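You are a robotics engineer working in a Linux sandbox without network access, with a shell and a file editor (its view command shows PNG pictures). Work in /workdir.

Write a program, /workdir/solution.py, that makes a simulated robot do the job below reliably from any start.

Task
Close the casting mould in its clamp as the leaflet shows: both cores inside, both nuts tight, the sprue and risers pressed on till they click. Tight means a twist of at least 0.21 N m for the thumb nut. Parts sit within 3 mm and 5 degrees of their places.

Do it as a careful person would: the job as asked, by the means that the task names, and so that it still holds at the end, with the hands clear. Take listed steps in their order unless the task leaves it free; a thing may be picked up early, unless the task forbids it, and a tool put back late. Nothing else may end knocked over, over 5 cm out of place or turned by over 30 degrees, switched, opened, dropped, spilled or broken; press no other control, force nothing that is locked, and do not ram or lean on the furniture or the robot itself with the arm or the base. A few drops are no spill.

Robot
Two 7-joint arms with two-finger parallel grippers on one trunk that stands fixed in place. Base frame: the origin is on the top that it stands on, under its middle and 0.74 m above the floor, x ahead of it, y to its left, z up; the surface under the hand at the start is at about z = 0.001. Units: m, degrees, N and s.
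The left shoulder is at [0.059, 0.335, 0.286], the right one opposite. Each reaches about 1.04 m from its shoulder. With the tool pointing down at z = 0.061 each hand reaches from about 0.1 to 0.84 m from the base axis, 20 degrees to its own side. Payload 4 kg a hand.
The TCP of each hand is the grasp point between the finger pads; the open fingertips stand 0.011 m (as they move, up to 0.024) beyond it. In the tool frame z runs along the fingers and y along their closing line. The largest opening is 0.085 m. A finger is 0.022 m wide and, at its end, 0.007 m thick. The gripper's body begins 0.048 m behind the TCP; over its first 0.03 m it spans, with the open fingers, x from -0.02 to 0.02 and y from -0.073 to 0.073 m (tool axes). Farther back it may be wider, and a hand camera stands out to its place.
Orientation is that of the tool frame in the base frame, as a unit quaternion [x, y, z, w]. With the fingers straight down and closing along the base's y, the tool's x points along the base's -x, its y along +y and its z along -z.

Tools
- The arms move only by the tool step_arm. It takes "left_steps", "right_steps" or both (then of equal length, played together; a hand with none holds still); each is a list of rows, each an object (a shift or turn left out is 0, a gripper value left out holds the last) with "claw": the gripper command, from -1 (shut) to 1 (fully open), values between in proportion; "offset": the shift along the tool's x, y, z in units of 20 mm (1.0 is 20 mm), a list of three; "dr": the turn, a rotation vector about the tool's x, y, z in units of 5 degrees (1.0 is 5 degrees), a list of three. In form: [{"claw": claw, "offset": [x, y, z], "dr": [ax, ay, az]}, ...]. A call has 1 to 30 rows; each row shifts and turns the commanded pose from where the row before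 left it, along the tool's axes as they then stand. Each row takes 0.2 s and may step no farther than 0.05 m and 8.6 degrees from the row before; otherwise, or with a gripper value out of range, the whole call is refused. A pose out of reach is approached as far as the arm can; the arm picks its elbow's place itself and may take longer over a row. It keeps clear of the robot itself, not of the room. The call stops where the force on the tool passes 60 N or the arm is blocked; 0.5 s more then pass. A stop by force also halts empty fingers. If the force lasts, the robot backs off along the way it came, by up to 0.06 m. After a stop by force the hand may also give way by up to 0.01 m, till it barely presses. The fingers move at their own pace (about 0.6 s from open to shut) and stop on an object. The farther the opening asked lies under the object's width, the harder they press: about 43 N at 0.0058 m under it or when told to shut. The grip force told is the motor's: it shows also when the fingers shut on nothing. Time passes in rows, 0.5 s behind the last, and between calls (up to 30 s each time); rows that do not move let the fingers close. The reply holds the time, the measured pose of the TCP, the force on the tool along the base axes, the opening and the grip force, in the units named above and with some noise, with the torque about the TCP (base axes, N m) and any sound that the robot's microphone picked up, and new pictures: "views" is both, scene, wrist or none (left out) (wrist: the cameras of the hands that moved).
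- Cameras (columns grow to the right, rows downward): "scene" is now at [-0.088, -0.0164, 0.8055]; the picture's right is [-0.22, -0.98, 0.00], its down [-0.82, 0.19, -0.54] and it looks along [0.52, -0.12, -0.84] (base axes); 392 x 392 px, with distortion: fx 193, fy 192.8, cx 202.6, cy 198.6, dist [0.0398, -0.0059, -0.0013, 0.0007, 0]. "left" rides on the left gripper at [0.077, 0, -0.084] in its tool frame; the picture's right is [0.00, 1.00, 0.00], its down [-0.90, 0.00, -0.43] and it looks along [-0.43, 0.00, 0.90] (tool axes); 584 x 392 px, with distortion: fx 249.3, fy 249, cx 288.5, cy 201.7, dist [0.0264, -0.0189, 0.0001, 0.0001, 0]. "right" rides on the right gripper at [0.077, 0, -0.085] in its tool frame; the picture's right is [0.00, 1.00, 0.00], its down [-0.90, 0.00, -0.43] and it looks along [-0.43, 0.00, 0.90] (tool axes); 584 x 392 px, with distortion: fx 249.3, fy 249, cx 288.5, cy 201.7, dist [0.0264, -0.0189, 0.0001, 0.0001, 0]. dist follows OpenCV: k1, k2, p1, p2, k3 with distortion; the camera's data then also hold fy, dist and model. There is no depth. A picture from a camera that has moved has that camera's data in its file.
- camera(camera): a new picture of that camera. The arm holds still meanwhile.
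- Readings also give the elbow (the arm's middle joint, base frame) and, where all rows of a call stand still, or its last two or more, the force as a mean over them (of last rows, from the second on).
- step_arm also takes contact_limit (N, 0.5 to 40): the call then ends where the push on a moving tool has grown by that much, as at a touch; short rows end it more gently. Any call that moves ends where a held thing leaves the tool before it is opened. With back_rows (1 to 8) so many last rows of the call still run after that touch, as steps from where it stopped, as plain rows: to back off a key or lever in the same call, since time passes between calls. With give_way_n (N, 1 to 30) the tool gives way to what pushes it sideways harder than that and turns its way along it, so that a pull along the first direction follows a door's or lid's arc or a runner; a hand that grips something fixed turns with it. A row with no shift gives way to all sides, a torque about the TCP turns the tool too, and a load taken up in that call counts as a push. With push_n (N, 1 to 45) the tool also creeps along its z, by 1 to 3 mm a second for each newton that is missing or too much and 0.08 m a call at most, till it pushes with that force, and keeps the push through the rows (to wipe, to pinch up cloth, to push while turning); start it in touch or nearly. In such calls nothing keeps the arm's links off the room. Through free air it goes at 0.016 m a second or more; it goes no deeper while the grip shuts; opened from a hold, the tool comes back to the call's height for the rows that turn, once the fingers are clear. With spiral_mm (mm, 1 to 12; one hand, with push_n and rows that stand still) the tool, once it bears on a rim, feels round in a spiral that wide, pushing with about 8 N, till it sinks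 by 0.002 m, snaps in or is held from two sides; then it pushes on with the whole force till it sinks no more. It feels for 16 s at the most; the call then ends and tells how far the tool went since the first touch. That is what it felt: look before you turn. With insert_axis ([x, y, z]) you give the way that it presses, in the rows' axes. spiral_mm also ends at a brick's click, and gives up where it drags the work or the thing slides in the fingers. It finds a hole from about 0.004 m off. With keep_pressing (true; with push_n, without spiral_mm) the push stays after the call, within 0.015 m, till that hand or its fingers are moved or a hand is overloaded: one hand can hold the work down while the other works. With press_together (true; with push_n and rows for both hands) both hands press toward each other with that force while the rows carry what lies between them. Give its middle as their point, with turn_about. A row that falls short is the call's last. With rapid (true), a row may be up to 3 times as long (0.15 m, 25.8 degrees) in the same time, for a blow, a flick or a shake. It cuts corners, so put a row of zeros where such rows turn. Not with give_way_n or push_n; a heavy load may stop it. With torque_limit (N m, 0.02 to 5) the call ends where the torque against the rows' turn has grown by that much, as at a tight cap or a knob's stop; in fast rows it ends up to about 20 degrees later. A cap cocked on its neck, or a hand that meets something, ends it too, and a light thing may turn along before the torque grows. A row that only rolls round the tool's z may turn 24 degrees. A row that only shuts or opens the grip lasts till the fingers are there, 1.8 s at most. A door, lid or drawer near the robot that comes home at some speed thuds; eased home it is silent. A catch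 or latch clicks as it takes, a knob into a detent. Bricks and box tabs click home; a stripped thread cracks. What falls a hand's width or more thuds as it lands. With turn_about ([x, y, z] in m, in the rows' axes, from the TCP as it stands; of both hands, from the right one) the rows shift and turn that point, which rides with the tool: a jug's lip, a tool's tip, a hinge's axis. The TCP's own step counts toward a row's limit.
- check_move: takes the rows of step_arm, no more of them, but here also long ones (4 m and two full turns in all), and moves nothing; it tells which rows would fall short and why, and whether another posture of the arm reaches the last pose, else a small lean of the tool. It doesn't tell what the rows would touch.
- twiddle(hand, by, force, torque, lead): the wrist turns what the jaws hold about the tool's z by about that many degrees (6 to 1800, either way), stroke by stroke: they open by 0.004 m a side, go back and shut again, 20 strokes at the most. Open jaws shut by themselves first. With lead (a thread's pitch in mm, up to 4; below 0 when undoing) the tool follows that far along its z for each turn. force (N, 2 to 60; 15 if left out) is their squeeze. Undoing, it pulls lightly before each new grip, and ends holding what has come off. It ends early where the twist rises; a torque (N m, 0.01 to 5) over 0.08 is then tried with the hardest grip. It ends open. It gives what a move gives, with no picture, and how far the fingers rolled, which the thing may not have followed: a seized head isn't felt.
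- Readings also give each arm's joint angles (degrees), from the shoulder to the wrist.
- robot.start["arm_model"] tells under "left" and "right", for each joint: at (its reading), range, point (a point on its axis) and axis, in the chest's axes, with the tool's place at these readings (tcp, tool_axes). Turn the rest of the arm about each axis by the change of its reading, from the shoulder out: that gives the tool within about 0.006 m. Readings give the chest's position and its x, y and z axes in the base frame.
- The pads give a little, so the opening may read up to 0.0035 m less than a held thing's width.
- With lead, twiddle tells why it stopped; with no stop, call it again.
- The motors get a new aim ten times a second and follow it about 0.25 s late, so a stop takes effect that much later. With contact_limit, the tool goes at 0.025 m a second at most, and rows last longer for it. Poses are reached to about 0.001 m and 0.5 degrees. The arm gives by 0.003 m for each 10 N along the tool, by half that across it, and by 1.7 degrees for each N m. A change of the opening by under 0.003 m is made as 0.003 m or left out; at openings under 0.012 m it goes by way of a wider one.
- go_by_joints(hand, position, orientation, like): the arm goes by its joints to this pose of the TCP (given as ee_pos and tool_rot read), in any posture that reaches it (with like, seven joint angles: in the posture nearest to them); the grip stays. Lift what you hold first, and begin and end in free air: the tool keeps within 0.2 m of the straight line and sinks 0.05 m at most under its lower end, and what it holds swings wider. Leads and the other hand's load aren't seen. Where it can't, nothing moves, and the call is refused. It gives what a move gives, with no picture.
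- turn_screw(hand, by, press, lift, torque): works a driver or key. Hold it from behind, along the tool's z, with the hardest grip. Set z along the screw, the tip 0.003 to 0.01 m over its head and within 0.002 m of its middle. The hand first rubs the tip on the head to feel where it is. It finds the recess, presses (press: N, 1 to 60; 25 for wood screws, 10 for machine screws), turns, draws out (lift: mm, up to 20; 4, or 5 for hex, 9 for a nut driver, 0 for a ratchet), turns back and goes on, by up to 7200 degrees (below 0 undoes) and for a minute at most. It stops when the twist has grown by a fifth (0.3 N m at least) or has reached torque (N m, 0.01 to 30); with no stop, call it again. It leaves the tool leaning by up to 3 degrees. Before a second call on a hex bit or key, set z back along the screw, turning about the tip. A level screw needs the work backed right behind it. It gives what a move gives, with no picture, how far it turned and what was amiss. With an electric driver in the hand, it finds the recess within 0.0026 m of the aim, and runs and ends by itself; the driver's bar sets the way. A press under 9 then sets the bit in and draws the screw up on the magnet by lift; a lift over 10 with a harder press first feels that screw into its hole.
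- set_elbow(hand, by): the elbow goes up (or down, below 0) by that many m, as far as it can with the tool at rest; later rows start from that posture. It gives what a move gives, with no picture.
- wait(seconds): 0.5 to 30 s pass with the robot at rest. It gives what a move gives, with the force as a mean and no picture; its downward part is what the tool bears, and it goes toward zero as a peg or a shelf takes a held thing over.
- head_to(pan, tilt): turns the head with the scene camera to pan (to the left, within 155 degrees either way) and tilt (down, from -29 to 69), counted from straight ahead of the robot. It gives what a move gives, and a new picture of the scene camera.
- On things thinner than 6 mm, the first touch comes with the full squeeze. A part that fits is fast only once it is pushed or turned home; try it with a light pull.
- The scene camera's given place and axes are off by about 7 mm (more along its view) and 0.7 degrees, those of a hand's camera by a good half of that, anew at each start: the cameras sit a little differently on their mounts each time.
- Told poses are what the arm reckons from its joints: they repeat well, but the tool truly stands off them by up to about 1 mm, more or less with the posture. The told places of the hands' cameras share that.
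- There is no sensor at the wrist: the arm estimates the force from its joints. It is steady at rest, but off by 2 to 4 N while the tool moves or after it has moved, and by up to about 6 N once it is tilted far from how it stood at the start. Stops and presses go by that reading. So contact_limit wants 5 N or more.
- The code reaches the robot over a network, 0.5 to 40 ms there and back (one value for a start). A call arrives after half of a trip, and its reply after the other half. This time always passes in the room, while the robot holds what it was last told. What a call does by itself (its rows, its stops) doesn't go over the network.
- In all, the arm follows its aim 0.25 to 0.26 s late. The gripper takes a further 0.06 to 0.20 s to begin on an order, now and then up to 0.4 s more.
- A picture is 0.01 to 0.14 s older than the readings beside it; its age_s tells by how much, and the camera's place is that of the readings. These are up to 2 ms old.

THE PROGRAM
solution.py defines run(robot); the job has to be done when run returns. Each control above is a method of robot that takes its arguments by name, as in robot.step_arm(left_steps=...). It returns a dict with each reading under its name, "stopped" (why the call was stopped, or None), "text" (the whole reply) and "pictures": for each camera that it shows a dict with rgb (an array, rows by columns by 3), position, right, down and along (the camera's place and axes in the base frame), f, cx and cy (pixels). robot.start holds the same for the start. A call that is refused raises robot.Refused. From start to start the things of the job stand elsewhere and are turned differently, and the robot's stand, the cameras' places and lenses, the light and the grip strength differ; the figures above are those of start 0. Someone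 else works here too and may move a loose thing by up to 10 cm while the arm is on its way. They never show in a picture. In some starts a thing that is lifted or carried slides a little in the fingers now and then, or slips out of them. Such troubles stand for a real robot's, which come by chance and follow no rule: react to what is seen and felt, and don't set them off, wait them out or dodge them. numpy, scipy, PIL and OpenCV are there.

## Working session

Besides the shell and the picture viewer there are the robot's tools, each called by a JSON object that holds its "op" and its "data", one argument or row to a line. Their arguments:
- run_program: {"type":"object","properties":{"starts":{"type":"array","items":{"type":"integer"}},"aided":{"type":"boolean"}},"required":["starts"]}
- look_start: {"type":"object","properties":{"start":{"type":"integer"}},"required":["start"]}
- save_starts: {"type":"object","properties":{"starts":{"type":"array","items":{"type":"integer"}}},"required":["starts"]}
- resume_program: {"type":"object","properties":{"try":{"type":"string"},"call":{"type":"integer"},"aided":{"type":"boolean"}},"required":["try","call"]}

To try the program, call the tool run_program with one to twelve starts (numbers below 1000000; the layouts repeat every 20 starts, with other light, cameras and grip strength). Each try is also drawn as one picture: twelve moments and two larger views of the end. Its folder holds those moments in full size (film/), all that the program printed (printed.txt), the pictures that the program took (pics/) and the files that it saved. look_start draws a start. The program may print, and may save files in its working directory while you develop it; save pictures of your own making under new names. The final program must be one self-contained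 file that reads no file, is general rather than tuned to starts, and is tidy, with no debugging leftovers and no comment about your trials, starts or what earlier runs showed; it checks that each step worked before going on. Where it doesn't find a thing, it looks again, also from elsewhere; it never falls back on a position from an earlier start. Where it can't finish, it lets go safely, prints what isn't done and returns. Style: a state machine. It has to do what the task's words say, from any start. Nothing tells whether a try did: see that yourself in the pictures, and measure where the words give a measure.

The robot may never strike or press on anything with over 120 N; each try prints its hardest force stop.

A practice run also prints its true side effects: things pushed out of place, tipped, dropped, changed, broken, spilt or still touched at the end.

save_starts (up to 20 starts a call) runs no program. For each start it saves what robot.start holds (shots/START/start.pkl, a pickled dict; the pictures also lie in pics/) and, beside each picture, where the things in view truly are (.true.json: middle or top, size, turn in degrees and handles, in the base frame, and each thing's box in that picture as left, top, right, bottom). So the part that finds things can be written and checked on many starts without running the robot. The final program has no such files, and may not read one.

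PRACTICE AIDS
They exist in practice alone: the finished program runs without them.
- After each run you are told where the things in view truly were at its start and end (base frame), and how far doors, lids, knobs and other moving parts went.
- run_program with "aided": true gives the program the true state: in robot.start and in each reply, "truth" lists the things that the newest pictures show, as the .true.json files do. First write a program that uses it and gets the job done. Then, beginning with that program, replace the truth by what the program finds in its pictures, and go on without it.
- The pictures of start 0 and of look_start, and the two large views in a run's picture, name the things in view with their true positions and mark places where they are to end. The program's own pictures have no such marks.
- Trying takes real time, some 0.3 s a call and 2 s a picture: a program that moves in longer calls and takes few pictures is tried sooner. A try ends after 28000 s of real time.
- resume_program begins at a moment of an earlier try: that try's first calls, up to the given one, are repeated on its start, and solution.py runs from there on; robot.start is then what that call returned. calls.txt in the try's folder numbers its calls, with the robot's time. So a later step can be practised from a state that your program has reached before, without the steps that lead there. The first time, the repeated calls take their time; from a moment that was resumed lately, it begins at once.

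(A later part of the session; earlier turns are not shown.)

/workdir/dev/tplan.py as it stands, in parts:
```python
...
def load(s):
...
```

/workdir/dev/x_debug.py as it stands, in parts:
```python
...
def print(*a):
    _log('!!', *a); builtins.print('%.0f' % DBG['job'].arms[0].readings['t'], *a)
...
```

{"op": "run_program", "data": {
  "starts": [13,15,21,12],
  "aided": true
}}

```text
start 13: the program ran to its end; ended at 1040 s after 625 calls; force stops 0; side effects: none; picture: runs/025_start13/film.png
truly, at the start (base frame, m): lower mould half middle [0.241, 0.17, 0.014], turned -56.0 degrees; window core middle [0.336, 0.123, 0.014], turned 28.0 degrees; window core middle [0.413, -0.148, 0.014], turned 7.0 degrees; upper mould half middle [0.162, 0.024, 0.015], turned 37.0 degrees; clamp bar middle [0.197, -0.091, 0.011], turned 12.0 degrees; thumb nut middle [0.295, -0.254, 0.009], turned 146.0 degrees; vent riser middle [0.243, 0.047, 0.009], turned 138.0 degrees; thumb nut middle [0.316, -0.129, 0.01], turned -110.0 degrees; vent riser middle [0.439, 0.055, 0.009], turned 174.0 degrees; pouring sprue middle [0.444, -0.204, 0.017], turned 135.0 degrees; mould leaflet middle [0.597, 0.01, 0.133], turned -89.0 degrees; loft floor middle [0.393, -0.346, 0.019], turned -87.0 degrees; sluice gate middle [0.298, -0.326, 0.022], turned -94.0 degrees; short stone wall middle [0.228, -0.301, 0.026], turned 0.0 degrees; model coal wagon middle [0.368, 0.325, 0.016], turned -94.0 degrees; model railway signal middle [0.443, 0.349, 0.028], turned -90.0 degrees
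truly, at the end (base frame, m): 
92 INJECT lower mould half [-2.  1.  4.]
93 align: the lower mould half is not between the fingers
146 slide lower mould half [-0.  -0.   7.4] v023
179 INJECT core [-33.  24.   1.]
180 align: the core is not between the fingers
267 examine: no core where one was expected
282 choose: no way to take the core
342 examine: no core where one was expected
437 INJECT core [ -7. -16.  11.]
438 align: the core is not between the fingers
527 INJECT upper mould half [-1.  4. 13.]
528 align: the upper mould half is not between the fingers
578 heard thud carry
578 carry: the right arm fell short of its goal (stopped in row 8 (right hand): the held thing left the tool; the commanded pose is now the measured one)
606 grasp: the upper mould half is not between the fingers
643 grasp: the upper mould half is not between the fingers
727 insert: the upper mould half did not go into its seat
755 insert: the upper mould half did not go into its seat
837 insert: the upper mould half did not go into its seat
866 insert: the upper mould half did not go into its seat
892 insert: the upper mould half did not go into its seat
972 insert: the upper mould half did not go into its seat
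997 insert: the upper mould half did not go into its seat
1026 insert: the upper mould half did not go into its seat
1040 Not done: upper mould half not fitted; clamp bar not fitted; thumb nut not fitted; thumb nut not fitted; sprue not fitted; riser not fitted; riser not fitted; nuts not tight

start 15: the program ran to its end; ended at 899 s after 544 calls; force stops 0; side effects: none; picture: runs/025_start15/film.png
truly, at the start (base frame, m): lower mould half middle [0.118, 0.209, 0.014], turned 8.0 degrees; window core middle [0.33, -0.14, 0.014], turned -92.0 degrees; window core middle [0.363, 0.19, 0.014], turned -148.0 degrees; upper mould half middle [0.265, 0.159, 0.016], turned 131.0 degrees; clamp bar middle [0.19, -0.057, 0.011], turned -93.0 degrees; thumb nut middle [0.281, -0.172, 0.01], turned -55.0 degrees; vent riser middle [0.189, 0.078, 0.009], turned -75.0 degrees; thumb nut middle [0.374, -0.05, 0.01], turned 133.0 degrees; vent riser middle [0.215, -0.192, 0.009], turned -3.0 degrees; pouring sprue middle [0.39, 0.107, 0.017], turned -54.0 degrees; model railway signal middle [0.393, 0.349, 0.028], turned -90.0 degrees; model coal wagon middle [0.318, 0.325, 0.016], turned -94.0 degrees; mould leaflet middle [0.549, 0.036, 0.133], turned -91.0 degrees; model lamp post middle [0.393, 0.435, 0.027], turned -90.0 degrees; model steam engine middle [0.318, 0.425, 0.022], turned -85.0 degrees; long brick parapet middle [0.25, 0.37, 0.011], turned -90.0 degrees
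truly, at the end (base frame, m): lower mould half middle [0.288, -0.005, 0.024], turned 90.0 degrees; window core middle [0.289, 0.007, 0.036], turned 0.0 degrees; window core middle [0.289, -0.017, 0.036], turned -90.0 degrees; upper mould half middle [0.307, 0.159, 0.016], turned 89.0 degrees; clamp bar middle [0.19, -0.057, 0.011], turned -93.0 degrees; thumb nut middle [0.281, -0.172, 0.01], turned -55.0 degrees; vent riser middle [0.189, 0.078, 0.009], turned -75.0 degrees; thumb nut middle [0.374, -0.05, 0.01], turned 133.0 degrees; vent riser middle [0.215, -0.192, 0.009], turned -3.0 degrees; pouring sprue middle [0.39, 0.107, 0.017], turned -54.0 degrees; model poplar tree middle [0.283, -0.461, 0.039], turned -85.0 degrees; scenic mill base middle [0.273, -0.631, 0.027], turned -90.0 degrees; scenic river base middle [0.293, 0.635, 0.01], turned -90.0 degrees; model steam engine middle [0.318, 0.425, 0.022], turned -85.0 degrees; watermill leaflet middle [0.542, -0.631, 0.133], turned -90.0 degrees; viaduct leaflet middle [0.542, 0.635, 0.133], turned -90.0 degrees
95 INJECT lower mould half [-5. -3. 11.]
96 align: the lower mould half is not between the fingers
187 INJECT core [ 1.  1. 13.]
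188 align: the core is not between the fingers
274 INJECT core [  0. -13.   5.]
275 align: the core is not between the fingers
365 INJECT upper mould half [-7. 19. 13.]
366 align: the upper mould half is not between the fingers
443 insert: the upper mould half did not go into its seat
472 insert: the upper mould half did not go into its seat
551 insert: the upper mould half did not go into its seat
580 insert: the upper mould half did not go into its seat
606 insert: the upper mould half did not go into its seat
686 insert: the upper mould half did not go into its seat
715 insert: the upper mould half did not go into its seat
744 insert: the upper mould half did not go into its seat
826 insert: the upper mould half did not go into its seat
855 insert: the upper mould half did not go into its seat
884 insert: the upper mould half did not go into its seat
888 give_up: the right arm fell short of its goal (None)
899 Not done: upper mould half not fitted; clamp bar not fitted; thumb nut not fitted; thumb nut not fitted; sprue not fitted; riser not fitted; riser not fitted; nuts not tight

start 21: the program ran to its end; ended at 1741 s after 1049 calls; force stops 0; side effects: none; picture: runs/025_start21/film.png
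truly, at the start (base frame, m): lower mould half middle [0.184, 0.303, 0.014], turned 150.0 degrees; window core middle [0.211, -0.089, 0.014], turned -98.0 degrees; upper mould half middle [0.35, 0.23, 0.016], turned -102.0 degrees; clamp bar middle [0.111, -0.091, 0.011], turned 91.0 degrees; thumb nut middle [0.176, 0.168, 0.01], turned -152.0 degrees; vent riser middle [0.373, 0.095, 0.009], turned 42.0 degrees; thumb nut middle [0.161, 0.038, 0.01], turned -46.0 degrees; vent riser middle [0.373, -0.043, 0.009], turned 37.0 degrees; pouring sprue middle [0.308, -0.085, 0.017], turned 162.0 degrees; mould leaflet middle [0.548, 0.108, 0.133], turned -89.0 degrees; loft floor middle [0.343, -0.246, 0.019], turned -87.0 degrees; sluice gate middle [0.248, -0.226, 0.022], turned -94.0 degrees; short stone wall middle [0.178, -0.201, 0.026], turned 0.0 degrees; model coal wagon middle [0.318, 0.425, 0.016], turned -94.0 degrees; model poplar tree middle [0.283, -0.361, 0.039], turned -85.0 degrees; model railway signal middle [0.393, 0.449, 0.028], turned -90.0 degrees
truly, at the end (base frame, m): lower mould half middle [0.288, 0.095, 0.024], turned -90.0 degrees; upper mould half middle [0.288, 0.095, 0.046], turned -90.0 degrees; clamp bar middle [0.289, 0.096, 0.069], turned 90.0 degrees; thumb nut middle [0.288, 0.037, 0.078], turned 128.0 degrees; vent riser middle [0.373, 0.095, 0.009], turned 42.0 degrees; thumb nut middle [0.288, 0.153, 0.085], turned -44.0 degrees; vent riser middle [0.373, -0.043, 0.009], turned 37.0 degrees; pouring sprue middle [0.308, -0.085, 0.017], turned 162.0 degrees; model steam engine middle [0.318, 0.525, 0.022], turned -85.0 degrees; scenic mill base middle [0.273, -0.531, 0.027], turned -90.0 degrees; watermill leaflet middle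 [0.542, -0.531, 0.133], turned -90.0 degrees; long brick parapet middle [0.25, 0.47, 0.011], turned -90.0 degrees; model coal wagon middle [0.318, 0.425, 0.016], turned -94.0 degrees; model railway signal middle [0.393, 0.449, 0.028], turned -90.0 degrees; long brick parapet middle [0.208, 0.47, 0.011], turned -89.0 degrees; model poplar tree middle [0.283, -0.361, 0.039], turned -85.0 degrees
100 INJECT lower mould half [-16.   6.   2.]
100 align: the lower mould half is not between the fingers
193 INJECT core [-9. 10. 12.]
194 align: the core is not between the fingers
257 slide core [ 0.  -0.   3.3] v038
323 slide core [ 0.  -0.  15.8] v048
345 INJECT core [ -7. -23.   2.]
346 align: the core is not between the fingers
388 slide core [-0.2 -0.2  7.1] v057
449 INJECT upper mould half [2. 3. 7.]
451 align: the upper mould half is not between the fingers
484 slide upper mould half [0.5 0.  6.4] v072
528 insert: the upper mould half did not go into its seat
542 check: the upper mould half is not seen to be in its seat
594 INJECT clamp bar [ 1. -0.  7.]
596 align: the clamp bar is not between the fingers
635 INJECT thumb nut [-9. -6. 12.]
636 heard thud carry
636 align: the thumb nut is not between the fingers
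680 carry: the left arm fell short of its goal (stopped in row 4 (left hand): the held thing left the tool; the commanded pose is now the measured one)
762 carry: the right arm fell short of its goal (stopped in row 16 (right hand): the held thing left the tool; the commanded pose is now the measured one)
896 INJECT thumb nut [-48.  22.  12.]
897 heard thud carry
897 align: the thumb nut is not between the fingers
954 check: the thumb nut is not seen to be in its seat
991 examine: no thumb nut where one was expected
1047 examine: no thumb nut where one was expected
1112 examine: no thumb nut where one was expected
1203 examine: no thumb nut where one was expected
1274 examine: no thumb nut where one was expected
1352 examine: no thumb nut where one was expected
1439 examine: no thumb nut where one was expected
1542 examine: no thumb nut where one was expected
1634 examine: no thumb nut where one was expected
1731 examine: no thumb nut where one was expected
1741 Not done: thumb nut not fitted; sprue not fitted; riser not fitted; riser not fitted; nuts not tight

start 12: the program ran to its end; ended at 879 s after 530 calls; force stops 0; side effects: none; picture: runs/025_start12/film.png
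truly, at the start (base frame, m): lower mould half middle [0.448, -0.005, 0.014], turned -78.0 degrees; window core middle [0.424, 0.124, 0.014], turned -48.0 degrees; window core middle [0.379, 0.137, 0.014], turned 42.0 degrees; upper mould half middle [0.288, 0.153, 0.016], turned 19.0 degrees; clamp bar middle [0.243, -0.077, 0.011], turned 93.0 degrees; thumb nut middle [0.182, -0.14, 0.01], turned 36.0 degrees; vent riser middle [0.261, 0.055, 0.009], turned -128.0 degrees; thumb nut middle [0.384, -0.222, 0.01], turned -77.0 degrees; vent riser middle [0.312, -0.172, 0.009], turned 174.0 degrees; pouring sprue middle [0.427, -0.141, 0.017], turned -166.0 degrees; mould leaflet middle [0.598, -0.007, 0.133], turned -90.0 degrees; model coal wagon middle [0.368, 0.325, 0.016], turned -94.0 degrees; model railway signal middle [0.443, 0.349, 0.028], turned -90.0 degrees; loft floor middle [0.393, -0.346, 0.019], turned -87.0 degrees; sluice gate middle [0.298, -0.326, 0.022], turned -94.0 degrees; short stone wall middle [0.228, -0.301, 0.026], turned 0.0 degrees
truly, at the end (base frame, m): lower mould half middle [0.338, -0.005, 0.024], turned -90.0 degrees; window core middle [0.341, 0.008, 0.036], turned 0.0 degrees; window core middle [0.342, -0.016, 0.036], turned 0.0 degrees; upper mould half middle [0.409, 0.166, 0.016], turned 90.0 degrees; clamp bar middle [0.243, -0.077, 0.011], turned 93.0 degrees; thumb nut middle [0.182, -0.14, 0.01], turned 36.0 degrees; vent riser middle [0.261, 0.055, 0.009], turned -128.0 degrees; thumb nut middle [0.384, -0.222, 0.01], turned -77.0 degrees; vent riser middle [0.312, -0.172, 0.009], turned 174.0 degrees; pouring sprue middle [0.427, -0.141, 0.017], turned -166.0 degrees; model poplar tree middle [0.333, -0.461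, 0.039], turned -85.0 degrees; stone window wall middle [0.248, -0.441, 0.026], turned -92.0 degrees; scenic mill base middle [0.323, -0.631, 0.027], turned -90.0 degrees; scenic river base middle [0.343, 0.635, 0.01], turned -90.0 degrees; millstone middle [0.203, -0.561, 0.008], turned -90.0 degrees; model steam engine middle [0.368, 0.425, 0.022], turned -85.0 degrees
90 INJECT lower mould half [-3. -1.  2.]
92 align: the lower mould half is not between the fingers
180 INJECT core [-2. 10. 11.]
181 align: the core is not between the fingers
265 carry: the right arm fell short of its goal (stopped in row 6 (right hand): the held thing left the tool; the commanded pose is now the measured one)
301 INJECT core [-5. -0. 13.]
302 align: the core is not between the fingers
348 INJECT upper mould half [ 2. -5.  1.]
349 align: the upper mould half is not between the fingers
424 insert: the upper mould half did not go into its seat
450 insert: the upper mould half did not go into its seat
505 slide upper mould half [0.  0.  2.4] v081
531 insert: the upper mould half did not go into its seat
560 insert: the upper mould half did not go into its seat
589 insert: the upper mould half did not go into its seat
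670 insert: the upper mould half did not go into its seat
699 insert: the upper mould half did not go into its seat
725 insert: the upper mould half did not go into its seat
806 insert: the upper mould half did not go into its seat
836 insert: the upper mould half did not go into its seat
865 insert: the upper mould half did not go into its seat
879 Not done: upper mould half not fitted; clamp bar not fitted; thumb nut not fitted; thumb nut not fitted; sprue not fitted; riser not fitted; riser not fitted; nuts not tight
```

```bash
cd /workdir; grep -n -B12 -m1 "did not go into" runs/025_start15/log.txt | cut -c1-250; cat > /tmp/tr.py <<'E'
import sys,glob,pickle,numpy as np
run,name=sys.argv[1:3]; last=None
for f in sorted(glob.glob('/workdir/runs/%s/v*'%run)):
    T=pickle.load(open(f,'rb'))['truth'] or []
    s=' '.join('%s t%s y%s'%(np.round(np.array(t['centre'])*1e3).astype(int),t.get('tilt'),t.get('yaw')) for t in T if name in t['name'])
    if s and s!=last: print(f.split('/')[-1][:-4],s); last=s
E
python3 /tmp/tr.py 025_start15 core | tail -22;
```

```text
222- 415.0       {'contact_limit': 9} [303.5 161.5 29.9] y-90.6 l179.9 F [-0.3, -2.2, 0.6] T [0.36, -0.32, -0.08] op 0.0641 0.1  
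223- 416.6     held [ 0.1  -0.1  32.47] change [ 0.08 -0.1   0.09] [ 0.   -0.08 -0.12] v068 TRUE-est [-0.35  0.37  3.92] tilt 180
224- 416.6 carry r upper mould half
225- 421.1 align r upper mould half
226- 421.1     slide [ 0.08 -0.09 32.6 ] change [-0.02  0.01  0.13] [ 0.   -0.02 -0.  ] v069 TRUE-est [-0.31  0.69  4.05] tilt 180
227- 421.1     fit1 lower 0.00/0.00 [287.7 -6.3 12.0] y89.8 l0.0 moved [-0.24 -1.2   0.02] v069 TRUE-est [ 0.29  1.28 -0.02] tilt 0
228- 424.0 insert r upper mould half
229- 425.5       {'contact_limit': 6} [288.6 -6.2 75.3] y-90.6 l179.7 F [-1.4, -2.3, 0.0] T [0.32, -0.26, 0.04] op 0.0481 48.5  stopped in row 5 (right hand): the force on the tool changed by as much as was asked
230- 426.6       {'push_n': 10} [287.9 -5.9 74.6] y-90.6 l179.7 F [-2.8, -2.8, 10.5] T [0.13, -0.47, -0.06] op 0.0481 49.2  
231- 426.6     slide [ 0.06 -0.09 32.6 ] change [-0.02  0.    0.  ] [ 0.   -0.01 -0.  ] v070 TRUE-est [0.18 0.75 4.75] tilt 180
232- 443.4       {'push_n': 10, 'spiral_mm': 3} [287.8 -4.7 74.6] y-91.8 l179.7 F [-2.9, -6.3, 8.2] T [0.31, -0.51, -0.32] op 0.0481 49.2  the right tool went since the first touch: [-0.0001, 0.0011, 0.0002]
233- 443.4     slide [ 0.05 -0.09 32.63] change [-0.02  0.    0.03] [-0.   -0.02  0.  ] v071 TRUE-est [0.39 0.66 4.78] tilt 180
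234: 443.4 !! insert: the upper mould half did not go into its seat
v088_insert_r [288   7  35] t179 y0.0 [288 -17  35] t1 y-90.0
v089_align_r [288   7  36] t180 y0.0 [288 -17  36] t0 y-90.0
v090_insert_r [288   8  35] t180 y0.0 [288 -17  35] t0 y-90.0
v091_insert_r [287   8  35] t179 y0.0 [287 -17  35] t0 y-90.0
v092_set_down_r [287   8  36] t180 y0.0 [288 -17  36] t0 y-90.0
v101_insert_r [288   8  35] t180 y0.0 [288 -17  35] t0 y-90.0
v102_insert_r [288   8  35] t180 y0.0 [290 -17  36] t12 y-90.0
v103_align_r [288   7  36] t180 y0.0 [288 -17  36] t0 y-90.0
v104_insert_r [288   8  35] t180 y0.0 [288 -17  35] t0 y-90.0
v105_insert_r [288   8  35] t178 y0.0 [288 -17  35] t0 y-90.0
v106_align_r [289   7  36] t180 y0.0 [289 -17  36] t0 y-90.0
v107_insert_r [289   8  35] t180 y0.0 [289 -17  35] t0 y-90.0
v108_insert_r [288   7  35] t179 y0.0 [287 -17  35] t3 y-90.0
v109_set_down_r [288   7  36] t180 y0.0 [287 -17  36] t0 y-90.0
v118_insert_r [288   7  35] t180 y0.0 [287 -17  35] t0 y-90.0
v119_insert_r [287   8  35] t179 y0.0 [287 -17  35] t0 y-90.0
v120_align_r [287   8  36] t180 y0.0 [287 -17  36] t0 y-90.0
v121_insert_r [287   8  35] t180 y0.0 [287 -17  35] t0 y-90.0
v122_insert_r [288   7  35] t180 y0.0 [288 -18  35] t2 y-90.0
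v123_align_r [288   7  36] t180 y0.0 [288 -17  36] t0 y-90.0
v124_insert_r [288   7  35] t180 y0.0 [289 -17  35] t0 y-90.0
v125_insert_r [289   7  35] t180 y0.0 [289 -18  35] t2 y-89.0
```

```bash
cd /workdir; for s in 15 12 13; do python3 /tmp/tr.py 025_start$s upper | head -12; echo; done; python3 - <<'E'
import json,glob
for s in range(20):
    S={}
    for f in glob.glob(f'/workdir/shots/{s}/**/*.true.json',recursive=True):
        T=json.load(open(f)); T=T['things'] if isinstance(T,dict) else T
        for t in T:
            if t['name'] in ('lower mould half','upper mould half','window core','clamp bar','thumb nut','vent riser','pouring sprue'): S[(t['name'][:5],tuple(t.get('centre',t.get('middle',[0]))))]=t.get('tilt')
    print(s,[(k[0],v) for k,v in sorted(S.items()) if (v or 0)>5 and k[0] not in('vent ','pouri')],len(S))
E
```

```text
v000_find_clamp_l [265 159  16] t0 y131.0
v059_inspect_r [203  13  26] t180 y88.0
v064_grasp_r [203  13  26] t180 y87.0
v065_set_down_r [302 162  36] t179 y90.0
v066_examine_r [303 162  16] t180 y90.0
v069_align_r [288  -5  74] t180 y90.0
v070_insert_r [288  -5  61] t180 y90.0
v071_insert_r [288  -4  61] t180 y89.0
v072_align_r [288  -5  74] t180 y90.0
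v073_insert_r [288  -5  61] t180 y89.0
v074_insert_r [288  -4  61] t180 y91.0
v075_set_down_r [303 162  32] t180 y90.0

v000_find_clamp_l [288 153  16] t0 y19.0
v057_grasp_r [287 153  16] t0 y19.0
v058_inspect_r [346 -12  55] t7 y87.0
v062_grasp_r [345 -12  55] t8 y87.0
v063_set_down_r [407 167  31] t0 y90.0
v064_examine_r [407 167  16] t0 y91.0
v066_grasp_r [407 167  16] t0 y90.0
v067_align_r [336  -3  69] t0 y90.0
v068_insert_r [338  -4  52] t0 y90.0
v069_insert_r [340  -4  52] t0 y90.0
v070_align_r [337  -3  69] t0 y90.0
v071_insert_r [340  -3  52] t1 y90.0

v000_find_clamp_l [162  24  15] t2 y37.0
v075_grasp_r [162  25  15] t2 y37.0
v076_inspect_r [338  -7  53] t10 y91.0
v081_set_down_r [405 142  32] t0 y90.0
v082_examine_r [405 142  16] t0 y90.0
v084_grasp_r [406 142  16] t0 y91.0
v085_inspect_r [439  41  25] t157 y-12.0
v089_inspect_r [440  40  25] t156 y-12.0
v093_inspect_r [446  41  24] t161 y-10.0
v098_set_down_r [405 140  37] t179 y-149.0
v099_examine_r [404 141  16] t180 y-150.0
v101_grasp_r [404 142  16] t180 y-150.0

0 [] 10
1 [] 9
2 [] 10
3 [('thumb', 11)] 10
4 [] 10
5 [] 10
6 [] 10
7 [] 9
8 [] 10
9 [] 10
10 [] 10
11 [] 10
12 [] 10
13 [('thumb', 7)] 10
14 [] 9
15 [] 10
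16 [] 10
17 [] 10
18 [] 10
19 [] 9
```

```bash
cd /workdir; python3 /tmp/tr.py 025_start12 core | head -30; grep -n "inspect\|->\|plan\|!!" runs/025_start12/log.txt | sed -n 5,32p | cut -c1-170
```

```text
v000_find_clamp_l [424 124  14] t0 y-48.0 [379 137  14] t0 y42.0
v029_inspect_r [335  18  48] t0 y-1.0 [379 137  14] t0 y42.0
v033_grasp_r [335  19  48] t0 y-4.0 [379 137  14] t0 y42.0
v034_set_down_r [431  16  29] t3 y-31.0 [379 137  14] t0 y42.0
v035_examine_r [431  17  14] t0 y-31.0 [379 137  14] t0 y42.0
v037_grasp_r [430  17  14] t1 y-31.0 [379 137  14] t0 y42.0
v038_align_r [337   9  54] t1 y-1.0 [379 137  14] t0 y42.0
v039_insert_r [339   8  35] t1 y0.0 [379 137  14] t0 y42.0
v040_check_r [339   8  36] t0 y0.0 [379 137  14] t0 y42.0
v045_inspect_r [339   8  36] t0 y0.0 [381 139  14] t0 y42.0
v051_inspect_r [339   8  36] t0 y0.0 [342 -17  35] t61 y0.0
v058_inspect_r [339   8  36] t0 y0.0 [343 -17  36] t88 y2.0
v062_grasp_r [339   8  36] t0 y0.0 [342 -17  36] t87 y2.0
v063_set_down_r [339   8  36] t0 y0.0 [342 -17  36] t87 y0.0
v068_insert_r [339   8  35] t0 y0.0 [343 -16  36] t90 y-92.0
v069_insert_r [339   8  36] t1 y0.0 [343 -17  36] t90 y111.0
v070_align_r [338   8  36] t0 y0.0 [342 -17  36] t74 y0.0
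v071_insert_r [339   8  36] t2 y0.0 [342 -17  36] t89 y-32.0
v072_insert_r [340   7  36] t11 y0.0 [342 -16  36] t90 y-103.0
v073_set_down_r [338   7  36] t0 y0.0 [342 -16  36] t88 y0.0
v082_insert_r [338   7  35] t0 y0.0 [342 -16  36] t90 y-64.0
v083_insert_r [338   8  36] t5 y0.0 [343 -16  36] t90 y-105.0
v084_align_r [338   8  36] t0 y0.0 [342 -16  36] t75 y0.0
v085_insert_r [338   8  35] t0 y-1.0 [343 -16  36] t90 y-57.0
v086_insert_r [339   8  35] t1 y-1.0 [344 -16  36] t93 y-167.0
v087_align_r [338   8  36] t0 y0.0 [342 -16  36] t70 y0.0
v088_insert_r [339   8  36] t3 y-1.0 [342 -16  35] t80 y-2.0
v089_insert_r [338   7  35] t0 y-2.0 [343 -17  36] t89 y-1.0
v090_set_down_r [339   7  36] t0 y-1.0 [342 -17  36] t86 y0.0
v099_insert_r [339   8  35] t0 y-1.0 [342 -17  36] t90 y-57.0
29: 108.5     -> choose cpu 3.0
31: 108.5     plan r cost 119 op 64 tw 219>198 tilt 0 [430.7 -9.9 2.0] y-120.0 l0.0 cpu 0.6
46: 132.5     plan r cost 4 op 64 tw 199>220 tilt 0 seat cpu 0.1
70: 166.9     plan r cost 9 op 27 tw 170>219 tilt 0 seat cpu 0.1
79: 179.7 !! INJECT core [-2. 10. 11.]
81: 180.6 !! align: the core is not between the fingers
83: 183.0 inspect r core
86: 197.6     -> choose cpu 2.4
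88: 197.6     plan r cost 120 op 27 tw 215>197 tilt 0 [430.9 15.1 2.0] y60.0 l0.0 cpu 0.4
103: 219.8     plan r cost 4 op 27 tw 195>219 tilt 0 seat cpu 0.1
128: 255.9     plan r cost 25 op 27 tw 164>221 tilt 0 seat cpu 0.1
138: 265.4     SHORT [379.0 136.3 55.0] y-138.5 l179.9 [  0.57  55.78 165.7 ] -> ['[379.0 136.3 119.7] y-138.5 l179.9', '[337.7 -17.0 119.7] y-90.5 l180.0', '[337.7 -17.0
139: 265.4 !! carry: the right arm fell short of its goal (stopped in row 6 (right hand): the held thing left the tool; the commanded pose is now the measured one)
141: 267.6 inspect r core
144: 280.8     -> examine cpu 3.6
148: 286.8     plan r cost 28 op 27 tw 255>221 tilt 0 seat cpu 0.1
157: 300.8 !! INJECT core [-5. -0. 13.]
159: 301.7 !! align: the core is not between the fingers
161: 304.1 inspect r core
163: 318.3     -> accept cpu 0.2
169: 334.4     plan r cost 26 op 64 tw 134>220 tilt 0 seat cpu 0.1
178: 347.7 !! INJECT upper mould half [ 2. -5.  1.]
180: 349.1 !! align: the upper mould half is not between the fingers
182: 351.3 inspect r upper mould half
185: 365.3     -> choose cpu 3.1
187: 365.3     plan r cost 143 op 66 tw 219>211 tilt 0 [407.2 165.3 2.0] y-90.0 l0.0 cpu 0.5
202: 388.3     plan r cost 11 op 64 tw 215>220 tilt 0 seat cpu 0.1
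220: 423.8 !! insert: the upper mould half did not go into its seat
```

```bash
cd /workdir; python3 /tmp/tr.py 025_start21 nut | head -42 | cut -c1-120; awk '$1>630 && $1<1000' runs/025_start21/log.txt | grep "fit3\|fit4\|->\|plan\|!!\|held\|target" | cut -c1-170
```

```text
v000_find_clamp_l [176 168  10] t0 y-152.0 [161  38  10] t0 y-46.0
v095_inspect_l [176 168  10] t0 y-152.0 [140  83  10] t0 y-59.0
v108_grasp_r [176 168  10] t0 y-152.0 [178  71  10] t180 y-150.0
v109_set_down_r [176 168  10] t0 y-152.0 [378 265  27] t179 y101.0
v112_grasp_r [176 168  10] t0 y-152.0 [378 266  10] t180 y101.0
v113_inspect_r [176 168  10] t0 y-152.0 [345 -11  15] t90 y-14.0
v119_set_down_r [176 168  10] t0 y-152.0 [376 266  30] t90 y0.0
v120_examine_r [176 168  10] t0 y-152.0 [376 266  15] t90 y0.0
v123_set_down_r [176 168  10] t0 y-152.0 [226 -84  26] t0 y-37.0
v124_examine_r [176 168  10] t0 y-152.0 [227 -85  10] t0 y-37.0
v127_align_r [176 168  10] t0 y-152.0 [288 153 102] t0 y-44.0
v128_check_r [176 168  10] t0 y-152.0 [288 153  85] t0 y-44.0
v132_grasp_r [177 168  10] t0 y-152.0 [288 153  85] t0 y-44.0
v133_inspect_r [197 -32  10] t180 y133.0 [288 153  85] t0 y-44.0
v141_align_r [289  36 108] t179 y135.0 [288 153  85] t0 y-44.0
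v142_check_r [288  37  78] t180 y128.0 [288 153  85] t0 y-44.0
 634.9 !! INJECT thumb nut [-9. -6. 12.]
 636.0 !! heard thud carry
 636.0 !! align: the thumb nut is not between the fingers
 652.3     fit3 thumb 0.00/0.12 [287.9 152.2 76.1] y90.3 l0.0 moved [ 0.07 -0.57 -1.87] v097 TRUE-est [-111.85   15.78  -74.13] tilt 0
 652.3     fit3 thumb 0.37/0.40 [171.5 167.5 27.5] y-101.4 l153.9 moved [-2.    0.37 -2.63] v097 TRUE-est [  1.01   0.72 -10.3 ] tilt 0
 652.3     -> survey cpu 2.5
 667.8     target thumb 0.85 [139.4 82.5 2.1] y25.4 l0.0 cpu 0.8 v099 TRUE-est [ 0.57  0.5  -0.08] tilt 0
 667.8     plan l cost 63 op 42 tw 158>159 tilt 0 seat cpu 0.3
 677.5     held [ 0.1  -0.42 31.53] change [-0.06 -0.42 -0.02] [-0.   -0.01  0.  ] v101 TRUE-est [-0.41  0.51  0.33] tilt 0
 679.9       {} [139.8 81.8 126.9] y84.5 l179.8 F [0.6, -0.4, 0.6] T [0.19, 0.12, 0.0] op 0.0 32.0  stopped in row 4 (left hand): the held thing left the tool
 679.9     SHORT [140.1 82.5 48.0] y84.5 l179.8 [  0.26 -72.09 156.58] -> ['[140.1 82.5 126.8] y84.5 l179.8', '[287.4 152.7 126.8] y120.2 l180.0', '[287.4 152.7 126.8] y1
 679.9 !! carry: the left arm fell short of its goal (stopped in row 4 (left hand): the held thing left the tool; the commanded pose is now the measured one)
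 706.1     fit3 thumb 0.00/0.00 [288.1 153.5 78.6] y90.2 l0.2 moved [0.31 0.7  0.65] v104 
 706.1     fit3 thumb 0.51/0.55 [183.0 67.6 21.3] y-21.1 l150.0 moved [ 1.46 -0.37 -3.63] v104 
 706.1     -> survey cpu 2.2
 721.0     target thumb 0.68 [178.4 70.3 18.4] y23.5 l180.0 cpu 0.8 v106 
 721.0     plan r cost 243 op 42 tw 190>88 tilt 0 [376.3 266.2 18.0] y-90.0 l180.0 cpu 0.9
 729.7     held [-0.76  0.24 10.06] change [-0.09  0.24 -0.03] [-0.   -0.01  0.01] v108 TRUE-est [-0.38  0.76  0.16] tilt 180
 747.0     target thumb 0.63 [377.1 265.8 18.5] y26.2 l180.0 cpu 0.8 v110 
 747.0     plan r cost 53 op 42 tw 216>163 tilt 45 [209.7 -80.6 16.0] y30.0 l90.0 cpu 0.4
 757.0     held [ 4.46  0.76 20.62] change [-0.14  0.75 -0.04] [-0.01  0.    0.  ] v112 TRUE-est [ 0.11  0.44 -0.58] tilt 180
 761.8       {} [338.7 -27.5 83.3] y-131.4 l164.8 F [3.2, 0.6, 2.4] T [-0.11, 0.37, -0.05] op 0.0 30.6  stopped in row 16 (right hand): the held thing left the tool
 761.8     SHORT [376.0 247.8 44.8] y-93.3 l135.1 [  0.47  50.42 216.25] -> ['[376.0 247.8 82.9] y-93.3 l135.1', '[219.2 -74.2 82.9] y-150.0 l135.0', '[219.2 -74.2 49.7] 
 761.8 !! carry: the right arm fell short of its goal (stopped in row 16 (right hand): the held thing left the tool; the commanded pose is now the measured one)
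 786.8     fit3 thumb 0.00/0.00 [288.2 153.5 78.7] y90.2 l0.0 moved [0.42 0.74 0.74] v115 TRUE-est [-112.2    14.47  -76.74] tilt 0
 786.8     fit3 thumb 0.69/0.89 [346.7 -3.2 16.5] y74.9 l91.0 moved [-0.42 -0.46 -2.66] v115 TRUE-est [ 0.23 -0.08 -1.36] tilt 90
 786.8     -> examine cpu 2.8
 794.2     target thumb 0.78 [347.0 -3.0 16.0] y-103.9 l90.0 cpu 2.2 v116 TRUE-est [-0.09 -0.22 -1.05] tilt 90
 794.2     plan r cost 249 op 42 tw 207>208 tilt 0 [376.3 274.2 16.0] y-90.0 l90.0 cpu 1.6
 804.8     held [10.31  0.13 17.21] change [-0.08  0.13  0.  ] [-0.    0.01  0.01] v118 TRUE-est [-0.09 -0.07 -0.69] tilt 90
 818.6     target thumb 0.73 [376.4 274.6 16.1] y-89.8 l90.1 cpu 0.7 v120 TRUE-est [-0.42 -0.59 -1.09] tilt 90
 818.6     plan r cost 54 op 42 tw 221>165 tilt 45 [227.7 -84.5 2.0] y-150.0 l0.0 cpu 0.2
 828.5     held [10.54 -0.01 28.11] change [ 0.46 -0.01  0.  ] [ 0.   -0.01 -0.02] v122 TRUE-est [ 0.15 -1.13 -0.76] tilt 90
 848.4     target thumb 0.98 [227.5 -84.8 2.2] y3.9 l0.0 cpu 0.8 v124 TRUE-est [-0.51 -0.15 -0.17] tilt 0
 848.4     plan r cost 30 op 42 tw 217>205 tilt 0 seat cpu 0.3
 856.8     held [ 0.19  0.23 31.25] change [-0.02  0.23 -0.01] [ 0.01 -0.01 -0.01] v126 TRUE-est [-0.32 -0.22 -0.55] tilt 0
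 882.0     target thumb 0.86 [176.5 167.9 2.4] y13.1 l0.0 cpu 0.7 v130 TRUE-est [-0.48  0.12 -0.39] tilt 0
 882.0     plan r cost 40 op 42 tw 176>182 tilt 0 seat cpu 0.2
 890.0     held [ 0.14  0.22 31.26] change [ 0.03  0.22 -0.04] [ 0.   -0.03  0.  ] v132 TRUE-est [ 0.27  0.16 -0.14] tilt 0
 895.5 !! INJECT thumb nut [-48.  22.  12.]
 897.0 !! heard thud carry
 897.0 !! align: the thumb nut is not between the fingers
 913.5     fit3 thumb 0.00/0.04 [289.0 36.6 77.2] y89.9 l0.3 moved [ 0.72 -0.25 -0.78] v135 TRUE-est [ -0.97 116.46  -0.22] tilt 0
 913.5     fit3 thumb 0.46/0.49 [194.9 -37.4 20.5] y83.6 l150.8 moved [-0.15 -0.99 -2.12] v135 TRUE-est [ 0.7   1.75 -3.49] tilt 180
 913.5     -> survey cpu 2.3
 928.6     target thumb 0.69 [198.3 -32.3 1.4] y25.0 l0.0 cpu 0.8 v137 TRUE-est [-1.27  0.26  0.63] tilt 180
 928.6     plan r cost 26 op 42 tw 169>182 tilt 0 seat cpu 0.3
 932.3     plan r cost 26 op 42 tw 170>182 tilt 0 seat cpu 0.3
 934.8     fit3 thumb 0.70/0.76 [197.5 -32.6 -2.8] y27.1 l0.0 moved [ 0.08 -0.28 -0.55] v139 TRUE-est [-0.52  0.56  4.82] tilt 180
 934.8     fit3 thumb 0.69/0.76 [197.3 -32.6 -2.9] y26.7 l1.2 moved [-0.02 -0.32 -0.61] v139 TRUE-est [-0.42  0.6   4.88] tilt 180
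 940.8     held [ 0.55  0.22 31.32] change [-0.08  0.22  0.  ] [0. 0. 0.] v140 TRUE-est [-0.35  0.54  4.82] tilt 180
 954.5 !! check: the thumb nut is not seen to be in its seat
 970.3     fit3 thumb 0.26/0.43 [288.0 37.0 75.6] y89.7 l0.3 moved [-0.31  0.2  -2.45] v145 TRUE-est [ 0.06  0.   -5.55] tilt 180
 970.3     fit3 thumb 0.33/0.45 [281.0 45.2 86.8] y-45.2 l124.5 moved [ 0.4   0.01 -0.23] v145 TRUE-est [ 3.1  -2.82 -4.3 ] tilt 180
 970.3     -> survey cpu 2.0
 991.3 !! examine: no thumb nut where one was expected
```

```bash
cd /workdir; python3 dev/show.py runs/025_start15/v066* runs/025_start15/v067* runs/025_start13/v087* runs/025_start21/v137* runs/025_start21/v135* runs/025_start12/v05[1-3]* -c 4 -s 330 -p 25 -n; grep -n "318.3" runs/025_start12/log.txt
```

```text
162: 318.3     fit3 core 0.34/0.62 [337.0 -17.8 23.3] y89.9 l0.1 moved [-0.66 -0.67 -0.66] v053 TRUE-est [4.99 0.79 0.16] tilt 61
163: 318.3     -> accept cpu 0.2
164: 318.3 survey r upper mould half
```

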